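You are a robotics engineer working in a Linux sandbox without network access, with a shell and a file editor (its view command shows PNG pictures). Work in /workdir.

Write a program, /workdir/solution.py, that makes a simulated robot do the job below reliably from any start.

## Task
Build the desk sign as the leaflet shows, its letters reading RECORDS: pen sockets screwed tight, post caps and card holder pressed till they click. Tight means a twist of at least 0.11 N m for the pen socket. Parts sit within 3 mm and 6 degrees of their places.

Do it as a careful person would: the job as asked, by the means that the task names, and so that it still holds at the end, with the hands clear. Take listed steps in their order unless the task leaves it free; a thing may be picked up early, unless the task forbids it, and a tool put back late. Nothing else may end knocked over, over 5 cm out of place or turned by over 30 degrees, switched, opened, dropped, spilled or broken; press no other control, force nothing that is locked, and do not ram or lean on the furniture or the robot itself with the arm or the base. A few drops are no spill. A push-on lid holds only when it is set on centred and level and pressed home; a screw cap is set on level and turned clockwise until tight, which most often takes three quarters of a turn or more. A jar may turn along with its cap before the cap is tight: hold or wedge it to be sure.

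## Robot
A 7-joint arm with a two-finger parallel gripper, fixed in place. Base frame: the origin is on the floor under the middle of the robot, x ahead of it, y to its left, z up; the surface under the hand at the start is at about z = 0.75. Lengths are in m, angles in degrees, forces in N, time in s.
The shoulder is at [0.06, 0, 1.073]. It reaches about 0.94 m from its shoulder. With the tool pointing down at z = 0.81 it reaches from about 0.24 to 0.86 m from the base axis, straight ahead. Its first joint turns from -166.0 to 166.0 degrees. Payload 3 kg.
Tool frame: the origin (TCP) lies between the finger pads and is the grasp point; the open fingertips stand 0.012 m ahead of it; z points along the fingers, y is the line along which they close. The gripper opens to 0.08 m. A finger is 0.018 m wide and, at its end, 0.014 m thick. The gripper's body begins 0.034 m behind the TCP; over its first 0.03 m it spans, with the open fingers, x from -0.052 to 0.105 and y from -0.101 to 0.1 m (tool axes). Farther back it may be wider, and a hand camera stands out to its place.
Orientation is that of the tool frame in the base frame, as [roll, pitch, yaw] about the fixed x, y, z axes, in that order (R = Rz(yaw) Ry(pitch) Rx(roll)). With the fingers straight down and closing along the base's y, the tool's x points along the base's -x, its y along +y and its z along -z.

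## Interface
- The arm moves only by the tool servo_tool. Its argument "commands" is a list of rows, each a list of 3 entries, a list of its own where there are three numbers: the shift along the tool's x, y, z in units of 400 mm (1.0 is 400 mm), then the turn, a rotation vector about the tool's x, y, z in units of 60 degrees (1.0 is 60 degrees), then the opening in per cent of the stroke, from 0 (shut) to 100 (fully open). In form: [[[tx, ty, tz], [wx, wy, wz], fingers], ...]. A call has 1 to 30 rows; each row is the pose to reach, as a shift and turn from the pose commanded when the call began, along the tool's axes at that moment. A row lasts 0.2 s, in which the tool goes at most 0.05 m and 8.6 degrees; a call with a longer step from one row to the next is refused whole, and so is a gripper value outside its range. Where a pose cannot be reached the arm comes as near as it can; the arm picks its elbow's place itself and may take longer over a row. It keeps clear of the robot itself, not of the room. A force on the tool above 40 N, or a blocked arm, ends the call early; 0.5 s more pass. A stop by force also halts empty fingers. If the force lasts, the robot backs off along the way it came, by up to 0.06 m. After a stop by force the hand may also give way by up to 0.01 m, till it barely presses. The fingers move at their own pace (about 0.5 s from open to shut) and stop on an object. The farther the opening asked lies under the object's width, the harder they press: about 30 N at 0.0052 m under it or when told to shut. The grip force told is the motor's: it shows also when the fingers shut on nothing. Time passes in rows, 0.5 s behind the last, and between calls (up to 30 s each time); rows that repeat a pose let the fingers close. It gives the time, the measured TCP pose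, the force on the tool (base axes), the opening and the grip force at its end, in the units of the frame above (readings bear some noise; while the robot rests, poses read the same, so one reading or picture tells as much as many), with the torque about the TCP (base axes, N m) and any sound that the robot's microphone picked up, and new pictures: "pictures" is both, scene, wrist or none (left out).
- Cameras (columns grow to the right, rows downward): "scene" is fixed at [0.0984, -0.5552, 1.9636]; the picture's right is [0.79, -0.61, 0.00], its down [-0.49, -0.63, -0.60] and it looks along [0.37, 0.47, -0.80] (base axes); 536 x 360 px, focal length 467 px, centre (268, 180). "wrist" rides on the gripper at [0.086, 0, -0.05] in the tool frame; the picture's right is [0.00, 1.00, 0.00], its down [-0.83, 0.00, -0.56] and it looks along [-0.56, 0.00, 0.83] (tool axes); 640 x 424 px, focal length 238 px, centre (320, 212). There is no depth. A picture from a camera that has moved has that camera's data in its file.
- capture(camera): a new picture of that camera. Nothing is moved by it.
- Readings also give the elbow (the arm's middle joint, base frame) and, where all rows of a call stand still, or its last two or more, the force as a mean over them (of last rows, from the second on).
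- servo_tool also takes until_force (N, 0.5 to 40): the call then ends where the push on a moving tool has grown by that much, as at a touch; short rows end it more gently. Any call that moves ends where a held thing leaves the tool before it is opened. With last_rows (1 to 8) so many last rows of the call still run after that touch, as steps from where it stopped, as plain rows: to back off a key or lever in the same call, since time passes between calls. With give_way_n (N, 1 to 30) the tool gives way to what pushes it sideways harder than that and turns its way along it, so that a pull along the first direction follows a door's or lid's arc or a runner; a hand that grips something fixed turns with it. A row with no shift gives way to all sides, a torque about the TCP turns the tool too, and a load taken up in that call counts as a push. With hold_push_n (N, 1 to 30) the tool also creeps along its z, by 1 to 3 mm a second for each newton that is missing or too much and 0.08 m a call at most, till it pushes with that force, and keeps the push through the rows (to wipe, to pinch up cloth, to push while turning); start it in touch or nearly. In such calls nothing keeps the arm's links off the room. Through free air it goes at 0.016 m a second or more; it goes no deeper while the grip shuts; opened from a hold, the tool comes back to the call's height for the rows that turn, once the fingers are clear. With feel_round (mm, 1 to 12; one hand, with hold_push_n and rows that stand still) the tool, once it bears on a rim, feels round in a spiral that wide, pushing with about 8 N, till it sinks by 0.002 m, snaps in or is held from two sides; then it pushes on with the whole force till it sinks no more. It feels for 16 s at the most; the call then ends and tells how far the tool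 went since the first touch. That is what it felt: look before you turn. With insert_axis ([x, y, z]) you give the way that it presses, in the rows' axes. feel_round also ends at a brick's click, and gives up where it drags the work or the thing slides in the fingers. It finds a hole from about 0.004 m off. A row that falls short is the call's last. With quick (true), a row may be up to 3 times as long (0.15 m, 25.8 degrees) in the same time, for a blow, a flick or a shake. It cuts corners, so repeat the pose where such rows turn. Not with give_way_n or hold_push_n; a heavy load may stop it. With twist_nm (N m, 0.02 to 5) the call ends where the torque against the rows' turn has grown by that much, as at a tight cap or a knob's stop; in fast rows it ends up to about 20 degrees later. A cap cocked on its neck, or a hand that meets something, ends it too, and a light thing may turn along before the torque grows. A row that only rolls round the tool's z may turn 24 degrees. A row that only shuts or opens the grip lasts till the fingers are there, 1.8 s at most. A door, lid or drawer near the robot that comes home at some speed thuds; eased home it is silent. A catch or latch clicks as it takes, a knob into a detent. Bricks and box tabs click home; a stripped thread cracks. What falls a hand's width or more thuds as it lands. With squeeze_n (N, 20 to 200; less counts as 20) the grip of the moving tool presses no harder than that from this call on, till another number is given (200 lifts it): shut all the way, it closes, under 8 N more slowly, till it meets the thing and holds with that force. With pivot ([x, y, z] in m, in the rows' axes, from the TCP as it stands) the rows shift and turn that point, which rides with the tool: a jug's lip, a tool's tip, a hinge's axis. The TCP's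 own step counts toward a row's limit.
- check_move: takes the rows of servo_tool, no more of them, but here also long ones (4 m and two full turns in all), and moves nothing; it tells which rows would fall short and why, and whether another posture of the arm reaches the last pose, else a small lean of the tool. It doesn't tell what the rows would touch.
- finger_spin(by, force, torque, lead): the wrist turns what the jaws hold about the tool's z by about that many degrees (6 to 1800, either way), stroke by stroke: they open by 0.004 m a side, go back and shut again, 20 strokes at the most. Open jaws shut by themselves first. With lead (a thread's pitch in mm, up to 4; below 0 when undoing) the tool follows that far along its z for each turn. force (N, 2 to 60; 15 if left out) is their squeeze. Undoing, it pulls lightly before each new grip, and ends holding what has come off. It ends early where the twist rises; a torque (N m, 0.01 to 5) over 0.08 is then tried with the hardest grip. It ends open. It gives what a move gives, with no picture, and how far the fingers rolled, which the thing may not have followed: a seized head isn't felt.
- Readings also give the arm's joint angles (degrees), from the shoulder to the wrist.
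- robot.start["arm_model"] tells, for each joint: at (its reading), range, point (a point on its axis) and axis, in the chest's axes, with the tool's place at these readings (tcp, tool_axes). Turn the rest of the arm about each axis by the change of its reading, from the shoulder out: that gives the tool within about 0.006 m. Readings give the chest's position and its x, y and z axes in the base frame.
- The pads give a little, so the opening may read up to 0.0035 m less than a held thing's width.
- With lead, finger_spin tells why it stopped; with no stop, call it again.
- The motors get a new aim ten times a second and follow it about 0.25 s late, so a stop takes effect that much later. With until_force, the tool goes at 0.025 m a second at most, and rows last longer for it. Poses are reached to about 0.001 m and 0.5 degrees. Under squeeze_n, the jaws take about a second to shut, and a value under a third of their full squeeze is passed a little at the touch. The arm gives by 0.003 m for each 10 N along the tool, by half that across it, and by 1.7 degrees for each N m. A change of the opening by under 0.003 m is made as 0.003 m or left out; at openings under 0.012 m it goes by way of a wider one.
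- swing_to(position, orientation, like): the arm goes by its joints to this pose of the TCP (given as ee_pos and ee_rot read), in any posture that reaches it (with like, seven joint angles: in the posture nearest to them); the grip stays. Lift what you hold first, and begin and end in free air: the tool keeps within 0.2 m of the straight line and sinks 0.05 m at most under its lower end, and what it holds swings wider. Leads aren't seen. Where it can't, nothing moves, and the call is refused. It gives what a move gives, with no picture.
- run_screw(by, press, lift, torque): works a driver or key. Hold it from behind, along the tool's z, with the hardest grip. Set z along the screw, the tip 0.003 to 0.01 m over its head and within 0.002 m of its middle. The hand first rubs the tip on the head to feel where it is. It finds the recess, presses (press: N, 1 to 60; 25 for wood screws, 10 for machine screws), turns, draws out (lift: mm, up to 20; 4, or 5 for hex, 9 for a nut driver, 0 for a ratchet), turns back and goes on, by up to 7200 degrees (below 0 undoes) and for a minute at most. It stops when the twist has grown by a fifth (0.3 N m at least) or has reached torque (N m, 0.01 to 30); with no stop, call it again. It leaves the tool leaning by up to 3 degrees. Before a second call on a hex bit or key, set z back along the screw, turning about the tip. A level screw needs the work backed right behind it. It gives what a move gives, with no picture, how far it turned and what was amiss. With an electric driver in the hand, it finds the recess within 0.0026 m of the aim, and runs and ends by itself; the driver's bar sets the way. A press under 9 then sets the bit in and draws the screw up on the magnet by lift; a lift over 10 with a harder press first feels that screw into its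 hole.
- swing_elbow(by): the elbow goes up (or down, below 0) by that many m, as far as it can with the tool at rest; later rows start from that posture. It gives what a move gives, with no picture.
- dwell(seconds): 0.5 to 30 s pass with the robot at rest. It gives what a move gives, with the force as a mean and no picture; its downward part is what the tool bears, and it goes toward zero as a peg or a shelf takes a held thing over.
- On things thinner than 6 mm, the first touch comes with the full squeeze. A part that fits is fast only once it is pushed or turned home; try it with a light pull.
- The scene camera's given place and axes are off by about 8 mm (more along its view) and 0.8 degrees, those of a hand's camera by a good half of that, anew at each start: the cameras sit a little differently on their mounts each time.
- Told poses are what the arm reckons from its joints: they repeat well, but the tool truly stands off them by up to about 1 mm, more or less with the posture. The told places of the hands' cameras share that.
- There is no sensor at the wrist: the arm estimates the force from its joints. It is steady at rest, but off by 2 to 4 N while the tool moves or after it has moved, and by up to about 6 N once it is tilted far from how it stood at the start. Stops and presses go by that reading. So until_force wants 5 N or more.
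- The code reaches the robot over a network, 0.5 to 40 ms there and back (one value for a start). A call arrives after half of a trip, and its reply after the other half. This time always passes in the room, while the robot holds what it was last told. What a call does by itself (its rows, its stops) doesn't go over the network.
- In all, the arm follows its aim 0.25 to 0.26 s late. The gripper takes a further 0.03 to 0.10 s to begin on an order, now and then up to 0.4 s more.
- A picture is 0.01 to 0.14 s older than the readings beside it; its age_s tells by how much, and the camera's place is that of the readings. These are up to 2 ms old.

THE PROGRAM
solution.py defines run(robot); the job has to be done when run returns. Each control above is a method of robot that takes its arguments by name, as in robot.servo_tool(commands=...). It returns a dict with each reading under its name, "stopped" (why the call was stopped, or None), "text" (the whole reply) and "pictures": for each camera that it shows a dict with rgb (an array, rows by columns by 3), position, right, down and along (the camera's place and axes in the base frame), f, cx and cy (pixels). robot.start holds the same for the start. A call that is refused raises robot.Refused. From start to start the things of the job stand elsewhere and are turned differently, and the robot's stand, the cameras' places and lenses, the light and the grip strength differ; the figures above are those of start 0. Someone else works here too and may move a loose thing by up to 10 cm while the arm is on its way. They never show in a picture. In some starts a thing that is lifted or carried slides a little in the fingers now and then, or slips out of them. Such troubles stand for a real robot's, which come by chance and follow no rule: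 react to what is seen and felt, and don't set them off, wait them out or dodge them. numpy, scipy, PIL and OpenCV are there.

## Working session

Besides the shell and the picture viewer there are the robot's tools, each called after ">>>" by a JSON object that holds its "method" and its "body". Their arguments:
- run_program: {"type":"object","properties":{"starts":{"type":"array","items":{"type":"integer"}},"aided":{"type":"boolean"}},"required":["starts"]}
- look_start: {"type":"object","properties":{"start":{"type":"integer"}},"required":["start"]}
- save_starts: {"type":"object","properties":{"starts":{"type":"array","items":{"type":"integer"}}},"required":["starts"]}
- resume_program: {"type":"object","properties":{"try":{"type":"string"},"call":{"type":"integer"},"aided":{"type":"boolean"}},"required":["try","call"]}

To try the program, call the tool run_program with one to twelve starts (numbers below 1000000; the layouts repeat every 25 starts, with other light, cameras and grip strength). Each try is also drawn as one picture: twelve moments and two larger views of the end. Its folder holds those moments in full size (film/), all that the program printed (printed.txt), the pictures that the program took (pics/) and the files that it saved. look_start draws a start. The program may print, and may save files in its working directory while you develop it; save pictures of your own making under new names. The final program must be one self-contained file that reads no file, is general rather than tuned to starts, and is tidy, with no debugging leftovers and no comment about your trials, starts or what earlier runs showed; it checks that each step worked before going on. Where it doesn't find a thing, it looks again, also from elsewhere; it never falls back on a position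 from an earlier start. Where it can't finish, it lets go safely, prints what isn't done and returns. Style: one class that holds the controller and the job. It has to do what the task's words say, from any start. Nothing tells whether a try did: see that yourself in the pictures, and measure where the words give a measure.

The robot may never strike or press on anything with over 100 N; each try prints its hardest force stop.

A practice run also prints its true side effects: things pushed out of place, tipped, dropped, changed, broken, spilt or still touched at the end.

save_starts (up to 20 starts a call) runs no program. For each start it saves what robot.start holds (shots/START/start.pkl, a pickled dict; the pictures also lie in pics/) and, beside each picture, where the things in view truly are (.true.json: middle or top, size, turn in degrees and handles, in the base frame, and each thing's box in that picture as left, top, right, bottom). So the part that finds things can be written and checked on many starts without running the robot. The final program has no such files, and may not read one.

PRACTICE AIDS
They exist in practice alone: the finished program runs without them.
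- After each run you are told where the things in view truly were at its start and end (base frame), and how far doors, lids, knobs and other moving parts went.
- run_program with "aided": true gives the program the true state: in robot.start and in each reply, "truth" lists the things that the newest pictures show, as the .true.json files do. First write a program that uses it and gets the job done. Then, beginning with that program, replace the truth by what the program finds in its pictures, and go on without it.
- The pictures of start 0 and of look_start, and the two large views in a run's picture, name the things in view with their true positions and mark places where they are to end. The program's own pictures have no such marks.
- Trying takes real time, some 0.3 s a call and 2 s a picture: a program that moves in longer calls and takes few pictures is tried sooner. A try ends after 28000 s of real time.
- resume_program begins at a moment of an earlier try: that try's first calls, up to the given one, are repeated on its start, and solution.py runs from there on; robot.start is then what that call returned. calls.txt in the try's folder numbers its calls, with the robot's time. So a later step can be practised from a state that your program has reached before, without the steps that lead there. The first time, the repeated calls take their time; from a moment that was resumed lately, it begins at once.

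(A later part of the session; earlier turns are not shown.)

```bash
cd /workdir; cat src/a_geom.py src/b_shapes.py src/c_parts.py
```

```text
"""Builds the desk sign with one arm and the camera on its hand.

Every part is found by fitting its outline to wrist pictures, taken by a grip that is
checked against a model of the desk, stood up first if it lies, and set into the plinth.
Lengths are in m and angles in degrees; poses are 4 x 4 matrices in the base frame.
"""
import itertools

import cv2
import numpy as np
from scipy.optimize import linear_sum_assignment
from scipy.spatial.transform import Rotation

MM = 0.001
UP = np.array([0.0, 0.0, 1.0])


class Record:
    """Named values that belong together."""

    def __init__(self, **values):
        vars(self).update(values)


# ---------------------------------------------------------------- poses

def pose(p=(0, 0, 0), R=None):
    T = np.eye(4)
    T[:3, 3] = p
    if R is not None:
        T[:3, :3] = R
    return T


def turn(axis, angle):
    """The pose that turns by angle about 'x', 'y' or 'z'."""
    i, j = {'x': (1, 2), 'y': (2, 0), 'z': (0, 1)}[axis]
    T = np.eye(4)
    T[i, i] = T[j, j] = np.cos(np.radians(angle))
    T[j, i] = np.sin(np.radians(angle))
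    T[i, j] = -T[j, i]
    return T


def at(x=0.0, y=0.0, z=0.0, yaw=0.0):
    """A level pose, its place given in mm."""
    return pose(np.array([x, y, z]) * MM) @ turn('z', yaw)


def inverse(T):
    return pose(-T[:3, :3].T @ T[:3, 3], T[:3, :3].T)


def place(T, points):
    return np.asarray(points) @ T[:3, :3].T + T[:3, 3]


def shifted(T, by):
    """A pose, or a stack of poses, moved by a vector."""
    return T + (pose(by) - np.eye(4))


def nudged(T, twist, centre):
    """T after a shift twist[:3] and a turn twist[3:] (radians) about centre."""
    R = Rotation.from_rotvec(twist[3:]).as_matrix()
    return pose(centre + twist[:3] - R @ centre, R) @ T


def turn_between(A, B):
    """The rotation vector (base axes, degrees) that takes the axes of A to those of B."""
    return Rotation.from_matrix(B[:3, :3] @ A[:3, :3].T).as_rotvec(degrees=True)


def heading(v):
    return np.degrees(np.arctan2(v[1], v[0]))


def wrap(angle):
    return (angle + 180.0) % 360.0 - 180.0


def norm(v):
    return np.linalg.norm(v, axis=-1)


def unit(v):
    return v / np.maximum(norm(v), 1e-12)[..., None]


def hand(p, yaw, tilt=0.0):
    """Fingers down with the camera looking along yaw; tilt swings the fingers that way."""
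    return pose(p) @ turn('z', yaw) @ turn('y', 180.0 - tilt)


# ---------------------------------------------------------------- shapes
# A shape is a set of edge points (for pictures) and of boxes (for hiding and for clearance).
# An edge row holds: point, direction, the two faces' normals, the least and the most of those
# faces that look at the camera while the edge shows, and the side on which it is brighter.

SHARP, OUTLINE, HOLLOW = (1, 2), (1, 1), (2, 2)


def edge_rows(a, b, first, second, rule, bright=(0, 0, 0), step=2.0):
    a, b = np.array(a, float), np.array(b, float)
    length = norm(b - a)
    step = step if length < 4.5 else min(step, length / 10)
    count = max(1, int((length - 1.0) / step))
    share = 0.5 + (np.arange(count) - (count - 1) / 2) * step / length
    rest = np.r_[(b - a) / length, first, second, rule, bright]
    return np.c_[(a + share[:, None] * (b - a)) * MM, np.tile(rest, (count, 1))]


def sides(outline):
    """For an anticlockwise outline: each side's ends, its normal and that of the side before."""
    outline = np.array(outline, float)
    run = unit(np.roll(outline, -1, 0) - outline)
    out = np.c_[run[:, 1], -run[:, 0], np.zeros(len(run))]
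    return zip(outline, np.roll(outline, -1, 0), out, np.roll(out, 1, 0))


def rectangle(w, d, x=0.0, y=0.0):
    return [(x + i * w / 2, y + j * d / 2) for i, j in ((-1, -1), (1, -1), (1, 1), (-1, 1))]


def circle(d, x=0.0, y=0.0):
    a = np.arange(32) * np.pi / 16
    return np.c_[x + d / 2 * np.cos(a), y + d / 2 * np.sin(a)]


def prism(outline, low, high, step=2.0):
    upright = OUTLINE if len(outline) > 16 else SHARP
    return np.vstack([rows for a, b, out, before in sides(outline) for rows in (
        edge_rows([*a, high], [*b, high], out, UP, SHARP, step=step),
        edge_rows([*a, low], [*b, low], out, -UP, SHARP, step=step),
        edge_rows([*a, low], [*a, high], out, before, upright, step=step))])


def barrel(lower, upper, low, high):
    """The outline of a round stretch that goes from the lower diameter to the upper."""
    return np.vstack([edge_rows([*a * lower, low], [*a * upper, high], out, before, OUTLINE, step=3)
                      for a, _, out, before in sides(circle(1))])


def mouth(outline, z, facing=UP):
    """The rim of a hole."""
    return np.vstack([edge_rows([*a, z], [*b, z], facing, facing, HOLLOW)
                      for a, b, _, _ in sides(outline)])


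def recess(outline, floor, rim):
    """The border of a recess's pale floor, as it shows from steeply enough above."""
    rows = []
    for a, b, out, _ in sides(outline):
        slope = (rim - floor) / np.ptp(np.array(outline) @ out[:2])
        rows += [edge_rows([*a, floor], [*b, floor], -out, UP + slope * out, HOLLOW, -out, 2.5),
                 edge_rows([*a, rim], [*b, rim], -out, UP - slope * out, OUTLINE, -out, 2.5)]
    return np.vstack(rows)


def moved_edges(T, rows):
    rows = rows.copy()
    rows[:, :3] = place(T, rows[:, :3])
    for k in (3, 6, 9, 14):
        rows[:, k:k + 3] = rows[:, k:k + 3] @ T[:3, :3].T
    return rows


def box(x, y, z, frame=np.eye(4)):
    """A box between the given bounds (mm): its pose, with the half sizes in the last row."""
    bounds = np.array([x, y, z], float) * MM
    B = frame @ pose(bounds.mean(1))
    B[3, :3] = np.ptp(bounds, axis=1) / 2
    return B[None]


def block(w, d, low, high, frame=np.eye(4)):
    return box((-w / 2, w / 2), (-d / 2, d / 2), (low, high), frame)


def drum(d, low, high, frame=np.eye(4)):
    return np.vstack([block(0.94 * d, 0.46 * d, low, high, frame @ turn('z', a))
                      for a in (0, 45, 90, 135)])


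def moved_boxes(T, boxes):
    """The boxes as they stand for a pose T, or for each of a stack of poses."""
    out = T[..., None, :, :3] @ boxes[..., :3, :]
    out[..., :3, 3] += T[..., None, :3, 3]
    out[..., 3, :] = boxes[..., 3, :]
    return out


def corners(boxes):
    signs = np.array(list(itertools.product((-1, 1), repeat=3)))
    offsets = np.einsum('bij,bkj->bki', boxes[:, :3, :3], signs * boxes[:, None, 3, :3])
    return (boxes[:, None, :3, 3] + offsets).reshape(-1, 3)


def hidden(eye, points, boxes, grow=0.0):
    """Which points some box hides from the eye."""
    if not len(boxes) or not len(points):
        return np.zeros(len(points), bool)
    middle = points.mean(0)
    sight = middle - eye
    rel = boxes[:, :3, 3] - eye
    off = rel - np.clip(rel @ sight / (sight @ sight), 0, 1)[:, None] * sight
    boxes = boxes[norm(off) < norm(boxes[:, 3, :3]) + norm(points - middle).max() + abs(grow)]
    R, half = boxes[:, :3, :3], boxes[:, None, 3, :3] + grow
    start = np.einsum('bi,bij->bj', eye - boxes[:, :3, 3], R)[:, None]
    run = (points - eye) @ R + 1e-12
    a, b = (-half - start) / run, (half - start) / run
    enter, leave = np.minimum(a, b).max(-1), np.maximum(a, b).min(-1)
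    return ((enter < leave) & (enter < 1) & (leave > 0)).any(0)


def box_gaps(A, B):
    """How far apart two equally long lists of boxes are at least, pair by pair."""
    a, b = A[:, :3, :3].swapaxes(1, 2), B[:, :3, :3].swapaxes(1, 2)
    across = np.cross(a[:, :, None], b[:, None]).reshape(-1, 9, 3)
    across = np.where(norm(across)[..., None] > 1e-3, unit(across), a[:, :1])
    axes = np.concatenate([a, b, across], 1)
    apart = np.abs(axes @ (B[:, :3, 3] - A[:, :3, 3])[..., None])
    for S in (A, B):
        apart = apart - np.abs(axes @ S[:, :3, :3]) @ S[:, 3, :3, None]
    return apart[..., 0].max(1)


def point_gaps(points, boxes):
    """The distance from each point to each box."""
    local = np.tensordot(points, boxes[:, :3, :3], (-1, 1))
    local = local - np.einsum('bi,bij->bj', boxes[:, :3, 3], boxes[:, :3, :3])
    return norm(np.maximum(np.abs(local) - boxes[:, 3, :3], 0))


def clearance(movers, boxes, enough):
    """For each set of moving boxes, its least gap to the fixed boxes, up to enough."""
    gaps = np.full(len(movers), float(enough))
    rough = point_gaps(movers[..., :3, 3], boxes) - norm(movers[..., 3, :3])[..., None]
    which, own, other = np.nonzero(rough < enough)
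    for k in range(0, len(which), 20000):
        some = slice(k, k + 20000)
        np.minimum.at(gaps, which[some], box_gaps(movers[which[some], own[some]], boxes[other[some]]))
    return gaps


# ---------------------------------------------------------------- the things
# Sizes are in mm. A thing's frame has its origin under its middle, z up and y to its back.

DESK = 0.75
NO_BOXES = np.zeros((0, 4, 4))
SAME = np.eye(4)[None]


def make_shape(edges, boxes, hides_itself=False, round=False, **more):
    boxes = np.vstack(boxes)
    ends = corners(boxes)
    return Record(edges=np.vstack(edges), boxes=boxes, hides_itself=hides_itself, round=round,
                  centre=(ends.min(0) + ends.max(0)) / 2, size=np.ptp(ends, axis=0), **more)


PLINTH_TOP, TRAY_TOP = 24, 14
SLOTS = [(40 * k, -60) for k in range(-3, 4)]
STUDS = [(76, -6), (130, -6)]
POST_HOLES = [(-89.5, 58), (89.5, 58)]
POT_SEAT, HOLDER_SEAT, INKPOT_SEAT = (-126, -6), (-51, -6), (20, -6)

PLINTH = make_shape(
    [recess(rectangle(27, 17, *slot), 14, 22) for slot in SLOTS]
    + [recess(rectangle(19.4, 19.4, *hole), 8, 22) for hole in POST_HOLES]
    + [recess(outline, 16, 22) for outline in (
        circle(37, *POT_SEAT), rectangle(51, 31.2, *HOLDER_SEAT), rectangle(32, 25.1, *INKPOT_SEAT))]
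    + [moved_edges(at(*stud), prism(circle(6.2), PLINTH_TOP, 32.3)[::2]) for stud in STUDS],
    [block(320, 160, 0, PLINTH_TOP)] + [block(6, 6, 0, 33, at(*stud)) for stud in STUDS])

LETTER_TRAY = make_shape([prism(rectangle(260, 240), 0, TRAY_TOP, 4)], [block(260, 240, 0, TRAY_TOP)])
FITTINGS_TRAY = make_shape(
    [LETTER_TRAY.edges, prism(rectangle(109, 29, -65, 85), TRAY_TOP, 32, 4),
     prism(rectangle(109, 29, 70, 85), TRAY_TOP, 50, 4)],
    [LETTER_TRAY.boxes, block(110, 30, 0, 32, at(-65, 85)), block(110, 30, 0, 50, at(70, 85))], True)

SLOPE = turn('x', 52.5)
LEAFLET = make_shape(
    [moved_edges(SLOPE, edge_rows([*a, 4], [*b, 4], UP, UP, HOLLOW, -out, 4))
     for a, b, out, _ in sides(rectangle(425, 320, 0, 162))],
    [box((-214, 214), (0, 335), (-200, 5), SLOPE)])

# Seen from the plinth: the desk, and the room that the hand leaves to what else stands on it.
SURROUNDINGS = np.vstack([
    box((-1500, 1500), (-500, 900), (-100, 0)), box((0, 400), (0, 470), (0, 100), at(494, -55, 0, -5)),
    box((-900, -520), (150, 420), (0, 90)), box((-900, 900), (360, 900), (0, 330))])


def spins(step):
    return np.array([turn('z', angle) for angle in range(0, 360, step)])


def with_flip(poses, height):
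    """The poses, and the same with the part end over end."""
    return np.vstack([poses, poses @ at(z=height) @ turn('x', 180)])


def jaw_faces(width, breadth, low, high, heights, frame=np.eye(4), cost=0.0):
    """Two faces to grip, width apart along the frame's y; the heights are where on them."""
    return Record(width=width * MM, breadth=breadth, low=low, high=high, heights=heights, frame=frame, cost=cost)


def make_part(name, count, colour, edges, boxes, twins, faces, ways=SAME, hides_itself=False, **more):
    """Twins are the turns that leave a part the same; ways are those that only keep its outline."""
    more = {'fill': 0.75, 'squeeze': 200, 'bother': 6, 'wobble': 0.01, 'labels': ' ', 'prints': [], 'tells': [], **more}
    return make_shape(edges, boxes, hides_itself, len(twins) > 4, name=name, count=count, colour=colour,
                      twins=twins, ways=ways, faces=faces, cache={}, **more)


ACROSS = turn('z', 90)
HOLDER_SECTION = [(-15, 0), (15, 0), (15, 34), (7, 34), (7, 12), (-7, 12), (-7, 34), (-15, 34)]

SOCKET = make_part(
    'pen socket', 2, 'brass', [prism(circle(22), 0, 48)], [drum(22, 0, 48)], spins(15),
    [jaw_faces(22, 8, 0, 48, (8, 16, 24, 32, 40)),
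     jaw_faces(48, 16, -8, 8, (0,), at(z=24) @ turn('x', 90), 1.5)], with_flip(SAME, 48))
POST = make_part(
    'post', 2, 'steel', [prism(rectangle(18, 18), 0, 88, 3)], [block(18, 18, 0, 88)], SAME,
    [jaw_faces(18, 18, 0, 88, (10, 27, 44, 61, 78), frame, cost) for frame, cost in ((np.eye(4), 0), (ACROSS, 0.3))],
    with_flip(spins(90), 88), fill=0.2)
PLATE = make_part(
    'name plate', 1, 'teal', [prism(rectangle(172, 5), 0, 60, 4)], [block(172, 5, 0, 60)], spins(180),
    [jaw_faces(5, 130, 0, 60, (10, 30, 48), at(-21))], with_flip(SAME, 60), fill=0.4, bother=np.inf)
CAP = make_part(
    'post cap', 2, 'brass', [prism(rectangle(25, 25), 0, 14)], [block(25, 25, 0, 14)], spins(90),
    [jaw_faces(25, 25, 0, 14, (7,))], with_flip(SAME, 14))
HOLDER = make_part(
    'card holder', 1, 'grey', [moved_edges(ACROSS @ turn('x', 90), prism(HOLDER_SECTION, -25, 25))],
    [block(50, 30, 0, 12), box((-25, 25), (-15, -7), (0, 34)), box((-25, 25), (7, 15), (0, 34))], spins(180),
    [jaw_faces(30, 50, 0, 34, (10, 17, 24)), jaw_faces(50, 30, 0, 34, (10, 17), ACROSS, 2.0)],
    hides_itself=True)
INKPOT = make_part(
    'inkpot', 1, 'violet', [prism(rectangle(29, 22.3), 0, 37), prism(circle(21), 37, 53.5)],
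    [block(30, 23, 0, 38), drum(21, 38, 54)], spins(180),
    [jaw_faces(23, 28, 0, 37, (12, 20, 28)), jaw_faces(30, 21, 0, 37, (12, 20, 28), ACROSS, 0.3)],
    hides_itself=True, fill=0.3)
POT = make_part(
    'clip pot', 1, 'orange', [prism(circle(35.7), 0, 34)], [drum(36, 0, 34)], spins(15),
    [jaw_faces(36, 8, 0, 34, (10, 17, 24))], with_flip(SAME, 34))
PACK = make_part(
    'card pack', 1, 'mint', [prism(rectangle(88, 12), 0, 52, 3)], [block(88, 12, 0, 52)], spins(180),
    [jaw_faces(12, 88, 0, 52, (10, 26, 42)), jaw_faces(52, 12, -44, 44, (-32, 0, 32), at(z=26) @ turn('y', 90) @ ACROSS, 3.0)],
    with_flip(SAME, 52), squeeze=20, bother=20)
LETTER = make_part(
    'letter', 7, 'ivory', [prism(rectangle(25.8, 15.8), 0, 44)], [block(26, 16, 0, 44)], SAME,
    [jaw_faces(16, 26, 0, 44, (7, 14, 22, 30, 37)), jaw_faces(26, 16, 0, 44, (7, 14, 22, 30, 37), ACROSS, 0.3)],
    with_flip(spins(180), 44))
RED_PEN, BLUE_PEN = (make_part(
    f'{colour} pen', 1, colour, [barrel(10, 10, 16, 100), barrel(10, 7.4, 100, 131), mouth(circle(7), 131.5)],
    [drum(10, 0, 132)], spins(15), [jaw_faces(10, 8, 0, 132, (66, 92, 112))], with_flip(SAME, 132),
    bother=np.inf, wobble=3)
    for colour in ('red', 'blue'))
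PARTS = [PLATE, PACK, RED_PEN, BLUE_PEN, POST, INKPOT, POT, SOCKET, CAP, HOLDER, LETTER]

# Where the trays have seats for parts: the tray, the part and its pose in the tray.
BERTHS = ([(0, LETTER, at(x, -85, 8)) for x in (-90, -30, 30, 90)] + [(0, LETTER, at(x, -20, 8)) for x in (-60, 0, 60)]
          + [(0, POST, at(x, 48, 8)) for x in (-95, -40)]
          + [(0, PLATE, at(0, 100, 8)), (1, PACK, at(-65, 85, 18))]
          + [(1, pen, at(x, 85, 18)) for x in (39, 99) for pen in (RED_PEN, BLUE_PEN)])
```

```bash
cd /workdir; cat src/e_arm.py src/g_take.py
```

```text
# ---------------------------------------------------------------- the arm

CAMERA = pose((0.086, 0, -0.05)) @ turn('y', -34.2) @ turn('z', 90)     # on the hand, as told
FINGERTIP, WIDE = 12 * MM, 80 * MM
HAND_BODY = np.vstack([
    box((-22, 22), (-102, 102), (-50, -34)), box((-27, 27), (-102, 102), (-70, -50)),
    box((-33, 33), (-102, 102), (-105, -70)), box((-45, 45), (-92, 92), (-155, -100)),
    box((-53, -20), (-32, 32), (-85, -43)), box((25, 85), (-9, 9), (-92, -58)), box((-17, 17), (-12, 12), (-28, 1), CAMERA)])
SHUT_FINGERS = np.vstack([box((-wide, wide), (0, side * thick), z) for side in (-1, 1)
                          for wide, thick, z in ((9.5, 14.7, (-9, 12.3)), (11, 21, (-21, -9)), (11, 27, (-40, -21)))])


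def finger_boxes(gap):
    """The fingers at an opening, or at each of a list of openings."""
    boxes = np.tile(SHUT_FINGERS, np.shape(gap) + (1, 1, 1))
    boxes[..., 1, 3] += np.multiply.outer(gap, np.sign(SHUT_FINGERS[:, 1, 3])) / 2
    return boxes


def arm_model(start):
    """The joints' axes and the tool's pose at the start readings, in the base frame."""
    model = start['arm_model']
    chest = pose(start['chest position'], Rotation.from_matrix(np.array(start['chest axes']).T).as_matrix())
    tool = pose(model['tcp'], Rotation.from_matrix(np.array(model['tool_axes']).T).as_matrix())
    axes = unit(np.array(model['axis'])) @ chest[:3, :3].T
    return Record(axes=axes, points=place(chest, model['point']), tool=chest @ tool,
                  skews=np.cross(axes[:, None], -np.eye(3)),
                  angles=np.array(model['at']), limits=np.array(model['range']).T)


def forward(arm, q):
    """For a stack of joint angles: the tool's poses, the joints' axes and points on them."""
    R, p = np.tile(np.eye(3), (len(q), 1, 1)), np.zeros((len(q), 3))
    axes, points = [], []
    for angle, axis, K, point in zip(np.radians(q - arm.angles).T, arm.axes, arm.skews, arm.points):
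        axes.append(R @ axis)
        points.append(R @ point + p)
        R = R @ (np.eye(3) + np.sin(angle)[:, None, None] * K + (1 - np.cos(angle))[:, None, None] * (K @ K))
        p = points[-1] - R @ point
    T = np.tile(np.eye(4), (len(q), 1, 1))
    T[:, :3, :3], T[:, :3, 3] = R, p
    return T @ arm.tool, np.stack(axes, 1), np.stack(points, 1)


def follow(arm, q, paths):
    """The joint angles along paths (step, path, 4, 4) with the least joint motion, and the miss."""
    q, trail, miss = np.array(q, float), [], 0.0
    for goals in paths:
        for _ in range(3):
            T, axes, points = forward(arm, q)
            error = np.c_[goals[:, :3, 3] - T[:, :3, 3],
                          0.5 * np.cross(T[:, :3, :3], goals[:, :3, :3], axis=1).sum(2)]
            J = np.concatenate([np.cross(axes, T[:, None, :3, 3] - points), axes], 2)
            step = (J @ np.linalg.solve(J.swapaxes(1, 2) @ J + 1e-4 * np.eye(6), error[..., None]))[..., 0]
            q = q + np.clip(np.degrees(step), -25, 25)
        trail.append(q)
        miss = np.maximum(miss, norm(error))
    return np.array(trail), miss


def joint_room(arm, q):
    """How many degrees the joints are from their ends, and elbow and wrist from being straight."""
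    room = np.minimum(q - arm.limits[0], arm.limits[1] - q).min(-1)
    return np.minimum(room, np.minimum(q[..., 3] - 30, q[..., 5] - 6))


def arm_clearance(arm, q, boxes):
    """The least gap of the forearm and wrist, taken as balls, to the boxes."""
    T, axes, points = forward(arm, q)
    elbow, wrist, along, side = points[:, 3], points[:, 4], axes[:, 4], axes[:, 5]
    housing = [T[:, :3, 3] - back * T[:, :3, 2] for back in (0.16, 0.19, 0.22, 0.245)]
    balls = [(elbow, 0.10), (wrist - 0.33 * along, 0.08), (wrist - 0.25 * along, 0.07), (wrist, 0.058),
             ((wrist + housing[1]) / 2, 0.06)] + [(centre, 0.052) for centre in housing]
    balls += [(wrist + 0.072 * side - back * along, 0.058) for back in (0, 0.06, 0.12, 0.18)]
    centres, radii = zip(*balls)
    return (point_gaps(np.stack(centres, 1), boxes).min(2) - radii).min(1)


def yaw_and_lean(T):
    """A hand pose as the yaw of the upright hand and the turn that then leans it."""
    axis = np.cross(-UP, T[:3, 2])
    lean = unit(axis) * np.arctan2(norm(axis), -T[2, 2])
    yaw = heading(-Rotation.from_rotvec(-lean).apply(T[:3, 0]))
    return yaw, turn('z', -yaw)[:3, :3] @ lean


def blend(A, B, shares, long_way=False):
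    """Poses between two poses of the hand: straight in place, even in yaw and in lean."""
    (yaw_a, lean_a), (yaw_b, lean_b) = yaw_and_lean(A), yaw_and_lean(B)
    swing = wrap(yaw_b - yaw_a)
    swing -= long_way * np.copysign(360, swing)
    shares = np.asarray(shares, float)[:, None]
    R = (Rotation.from_rotvec((yaw_a + shares * swing) * UP, degrees=True)
         * Rotation.from_rotvec(lean_a + shares * (lean_b - lean_a)) * Rotation.from_rotvec([0, np.pi, 0]))
    out = np.tile(np.eye(4), (len(shares), 1, 1))
    out[:, :3, :3], out[:, :3, 3] = R.as_matrix(), A[:3, 3] + shares * (B[:3, 3] - A[:3, 3])
    return out


def waypoints(A, B, long_way=False, stride=0.035, swing=7.0):
    """The poses from A (left out) to B, at most stride and swing apart."""
    rough = blend(A, B, np.linspace(0, 1, 9), long_way)
    angle = 8 * max(norm(turn_between(a, b)) for a, b in zip(rough, rough[1:]))
    count = max(1, int(np.ceil(max(norm(B[:3, 3] - A[:3, 3]) / stride, angle / swing))))
    return blend(A, B, np.arange(1, count + 1) / count, long_way)


def postures(arm, tools):
    """Joint angles for each tool pose with the elbow up, and how much room the joints have."""
    paths, seeds = [], []
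    for T in tools:
        bearing = heading(T[:3, 3] - arm.points[0])
        yaw = bearing + np.clip(wrap(yaw_and_lean(T)[0] - bearing - 45), -160, 160) + 45
        seeds.append([bearing, 25, 0, 120, 0, 35, bearing - yaw])
        paths.append(blend(hand(T[:3, 3], yaw), T, [0, 0, 0.2, 0.4, 0.6, 0.8, 1, 1]))
    paths = np.array(paths).swapaxes(0, 1)
    q = follow(arm, seeds, paths[:-1])[0][-1]
    trail, miss = follow(arm, q, paths[-1:])
    return trail[-1], np.where(miss < 0.002, joint_room(arm, trail[-1]), -99)


# ---------------------------------------------------------------- grips

PLAY = 6 * MM       # by how much the open fingers are at least wider than a part
REGRIP = 3.0        # what it costs to put a part down and take it anew
SLIDE = 5.0         # what it costs to slide a part or a tray to where there is more room
ASKEW = 6.0         # what a grip costs more that isn't square to the part
PAD = np.array([(x, 0, z) for x in (-7.2, -3.6, 0, 3.6, 7.2) for z in (-6, -2, 2, 6, 10)]) * MM


def grips(kind):
    """The ways to hold a part: the tool's poses in its frame (by twin and grip), widths and costs."""
    if 'grips' not in kind.cache:
        found = []
        for face in kind.faces:
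            halves = (inverse(face.frame) @ kind.twins @ face.frame)[:, 1, 1]
            flips = (0,) if halves.min() < -0.99 else (0, 180)
            for height, back, angle, flip in itertools.product(face.heights, (0, 4, 8, 12), range(0, 360, 15), flips):
                T = at(z=height) @ turn('y', angle) @ turn('z', flip) @ at(z=-back)
                x, _, z = place(T, PAD).T / MM
                touching = (np.abs(x) < face.breadth / 2) & (z > face.low) & (z < face.high)
                share, T = touching.mean() / min(face.breadth / 14, 1), face.frame @ T
                if share > 0.35:
                    lever = norm(T[:3, 3] - kind.centre) / 0.05
                    cost = face.cost + 3 * max(1 - share, 0) ** 2 + lever ** 2 + back / 100
                    found.append((T, face.width, cost, PAD[touching].mean(0)))
        T, width, cost, touch = map(np.array, zip(*found))
        free = clearance(moved_boxes(T, HAND_BODY), kind.boxes, 5 * MM) >= 5 * MM
        kind.cache['grips'] = Record(T=kind.twins[:, None] @ T[free], width=width[free], cost=cost[free], touch=touch[free])
    return kind.cache['grips']


def tilt_of(tools):
    return np.degrees(np.arccos(np.clip(-tools[..., 2, 2], -1, 1)))


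def awkwardness(tools):
    return tilt_of(tools) + 500 * np.abs(tools[..., 2, 1])


def slant_cost(tools, most_tilt=65, most_lean=0.05):
    """What it costs that the fingers don't point down and don't close level."""
    tilt, lean = tilt_of(tools), np.abs(tools[..., 2, 1])
    return np.where((tilt < most_tilt) & (lean < lean.min() + most_lean), (tilt / 45) ** 2 + 10 * lean ** 2, np.inf)


def way_out(tools):
    """The direction, as near to up as may be, in which the open fingers slide off a part."""
    return unit(UP - tools[..., 2:3, 1] * tools[..., :3, 1])


def tightness(tools, opening, world, wanted=4 * MM, least=0.5 * MM):
    """What each pose of the hand costs for want of room; where it would touch, there is no end to it."""
    cost, roomy = np.full(len(tools), np.inf), wanted + 11 * MM
    fingers = clearance(moved_boxes(tools, finger_boxes(opening)), world, wanted)
    free = np.flatnonzero(fingers > least)
    body = clearance(moved_boxes(tools[free], HAND_BODY), world, roomy)
    leaning = np.abs(tools[free, 2, 1]) > 0.05
    for back in (0.015, 0.03, 0.05):
        higher = tools[free[leaning]]
        higher[:, :3, 3] += back * way_out(higher)
        body[leaning] = np.minimum(body[leaning], clearance(moved_boxes(higher, HAND_BODY), world, roomy))
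    cost[free] = np.where(body > least + MM, 4 * (1 - fingers[free] / wanted) ** 2 + 4 * (1 - body / roomy) ** 2, np.inf)
    return cost


def steady_sides(kind):
    """The poses in which a part rests safely on a flat top, and the cost of each grip there."""
    if 'sides' not in kind.cache:
        kind.cache['sides'] = []
        for T in (set_down(kind, side, np.zeros(3)) for side in SIDES):
            size = np.ptp(corners(moved_boxes(T, kind.boxes)), axis=0)
            if min(size[:2]) > 0.13 * size[2]:
                tools = T @ grips(kind).T
                cost = slant_cost(tools)
                cost[np.isfinite(cost)] += tightness(tools[np.isfinite(cost)], WIDE / 2, SURROUNDINGS[:1])
                kind.cache['sides'].append(Record(T=T, cost=cost))
    return kind.cache['sides']


def ways_home(kind, seating, direct):
    """For each grip, what it costs from there to the seat and the rest on the way, if one is needed.

    A rest is a side to lay the part on, with the next grip and the cost from there. All are given, too.
    """
    options = grips(kind)
    to_go, then = seating + options.cost, np.full(len(seating), None)
    for last in (False, False, True):
        again = [side.cost + to_go for side in steady_sides(kind)]
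        stops = [Record(side=side.T, grip=options.T.reshape(-1, 4, 4)[cost.argmin()], cost=REGRIP + cost.min())
                 for side, cost in zip(steady_sides(kind), again)]
        if last and not direct:
            to_go = np.full(len(seating), np.inf)
        for side, stop in zip(steady_sides(kind), stops):
            total = options.cost + side.cost.min(0) + stop.cost
            then[total < to_go] = stop
            to_go = np.minimum(to_go, total)
    return to_go, then, stops


def rough_grips(thing, count=15000):
    """Grips that are askew to a loose thing, which turns into them or is caught by its corners.

    Gives the hand's poses, the openings and the costs.
    """
    options, chance = grips(thing.kind), np.random.default_rng(0)
    tools = thing.T @ options.T
    cost = slant_cost(tools, 65, 0.4) + options.cost
    odds = np.exp(-cost.ravel() / 3)
    twin, grip = np.unravel_index(chance.choice(odds.size, count, p=odds / odds.sum()), cost.shape)
    tools = tools[twin, grip]
    pivot = tools[:, :3, 3] + np.einsum('nij,nj->ni', tools[:, :3, :3], options.touch[grip])
    most = np.maximum(45 - 2.2 * norm((pivot - middle(thing))[:, :2]) / MM, 5)
    skew, tilt, lean, sink = chance.uniform(-1, 1, (4, count, 1))
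    skew = np.radians(skew * most[:, None])
    R = (Rotation.from_rotvec(skew * UP) * Rotation.from_rotvec(0.13 * tilt * tools[:, :3, 1] + 0.1 * lean * tools[:, :3, 0]))
    tools[:, :3, 3] = pivot + R.apply(tools[:, :3, 3] - pivot + 2 * MM * sink * tools[:, :3, 2])
    tools[:, :3, :3] = R.as_matrix() @ tools[:, :3, :3]
    skew, foot = np.abs(skew[:, 0]), (22 + 25 * np.sin(np.radians(tilt_of(tools)))) * MM
    whole = 2 * np.abs(np.einsum('nkj,nj->nk', corners(boxes_of(thing)) - tools[:, None, :3, 3], tools[:, :3, 1])).max(1)
    opening = np.minimum(whole, (options.width[grip] + foot * np.sin(skew)) / np.cos(skew)) + PLAY
    some = opening < WIDE
    return tools[some], opening[some], (cost[twin, grip] + (skew / 0.5) ** 2)[some]


def bearing_on(points, tilts):
    """Poses of the hand in which the lowest edge of the fingertips lies on one of the points."""
    tools = np.array([hand((0, 0, 0), yaw, tilt) @ at(-9 * np.sign(tilt), 0, -FINGERTIP / MM)
                      for yaw in range(0, 360, 15) for tilt in tilts])
    return np.vstack([shifted(tools, point) for point in points])


def squared_up(thing):
    """A thing's pose; if it is round and lies, rolled so that two of its faces to grip stand upright."""
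    if not thing.kind.round or abs(thing.T[2, 2]) > 0.97:
        return thing.T
    return thing.T @ turn('z', wrap(24 * heading(thing.T[2, :2])) / 24)


# ---------------------------------------------------------------- the leaflet's steps

def make_seat(kind, T, depth, how='insert', hosts=(), label=' ', most_tilt=32):
    """A part's pose on the plinth, how deep it goes in (mm), and the seats of the parts that take it."""
    return Record(kind=kind, T=T, depth=depth * MM, how=how, hosts=hosts, label=label, most_tilt=most_tilt)


SOCKET_SEATS = [make_seat(SOCKET, at(*stud, PLINTH_TOP), 9, 'screw', most_tilt=1) for stud in STUDS]
POST_SEATS = [make_seat(POST, at(*hole, 8, yaw), 16) for hole, yaw in zip(POST_HOLES, (0, 180))]
CARD_SEAT = make_seat(HOLDER, at(*HOLDER_SEAT, 16), 8, 'press')
SEATS = [
    *SOCKET_SEATS, *POST_SEATS, make_seat(PLATE, at(0, 58, 24), 72, hosts=POST_SEATS),
    *(make_seat(CAP, at(*hole, 88), 8, 'press', [post]) for hole, post in zip(POST_HOLES, POST_SEATS)),
    CARD_SEAT, make_seat(INKPOT, at(*INKPOT_SEAT, 16), 8), make_seat(POT, at(*POT_SEAT, 16), 8),
    make_seat(PACK, at(*HOLDER_SEAT, 28), 22, hosts=[CARD_SEAT]),
    *(make_seat(LETTER, at(*slot, 14), 10, label=letter) for slot, letter in zip(SLOTS, WORD)),
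    *(make_seat(pen, at(*stud, 38), 34, hosts=[socket], most_tilt=95)
      for pen, stud, socket in zip((RED_PEN, BLUE_PEN), STUDS, SOCKET_SEATS))]
```

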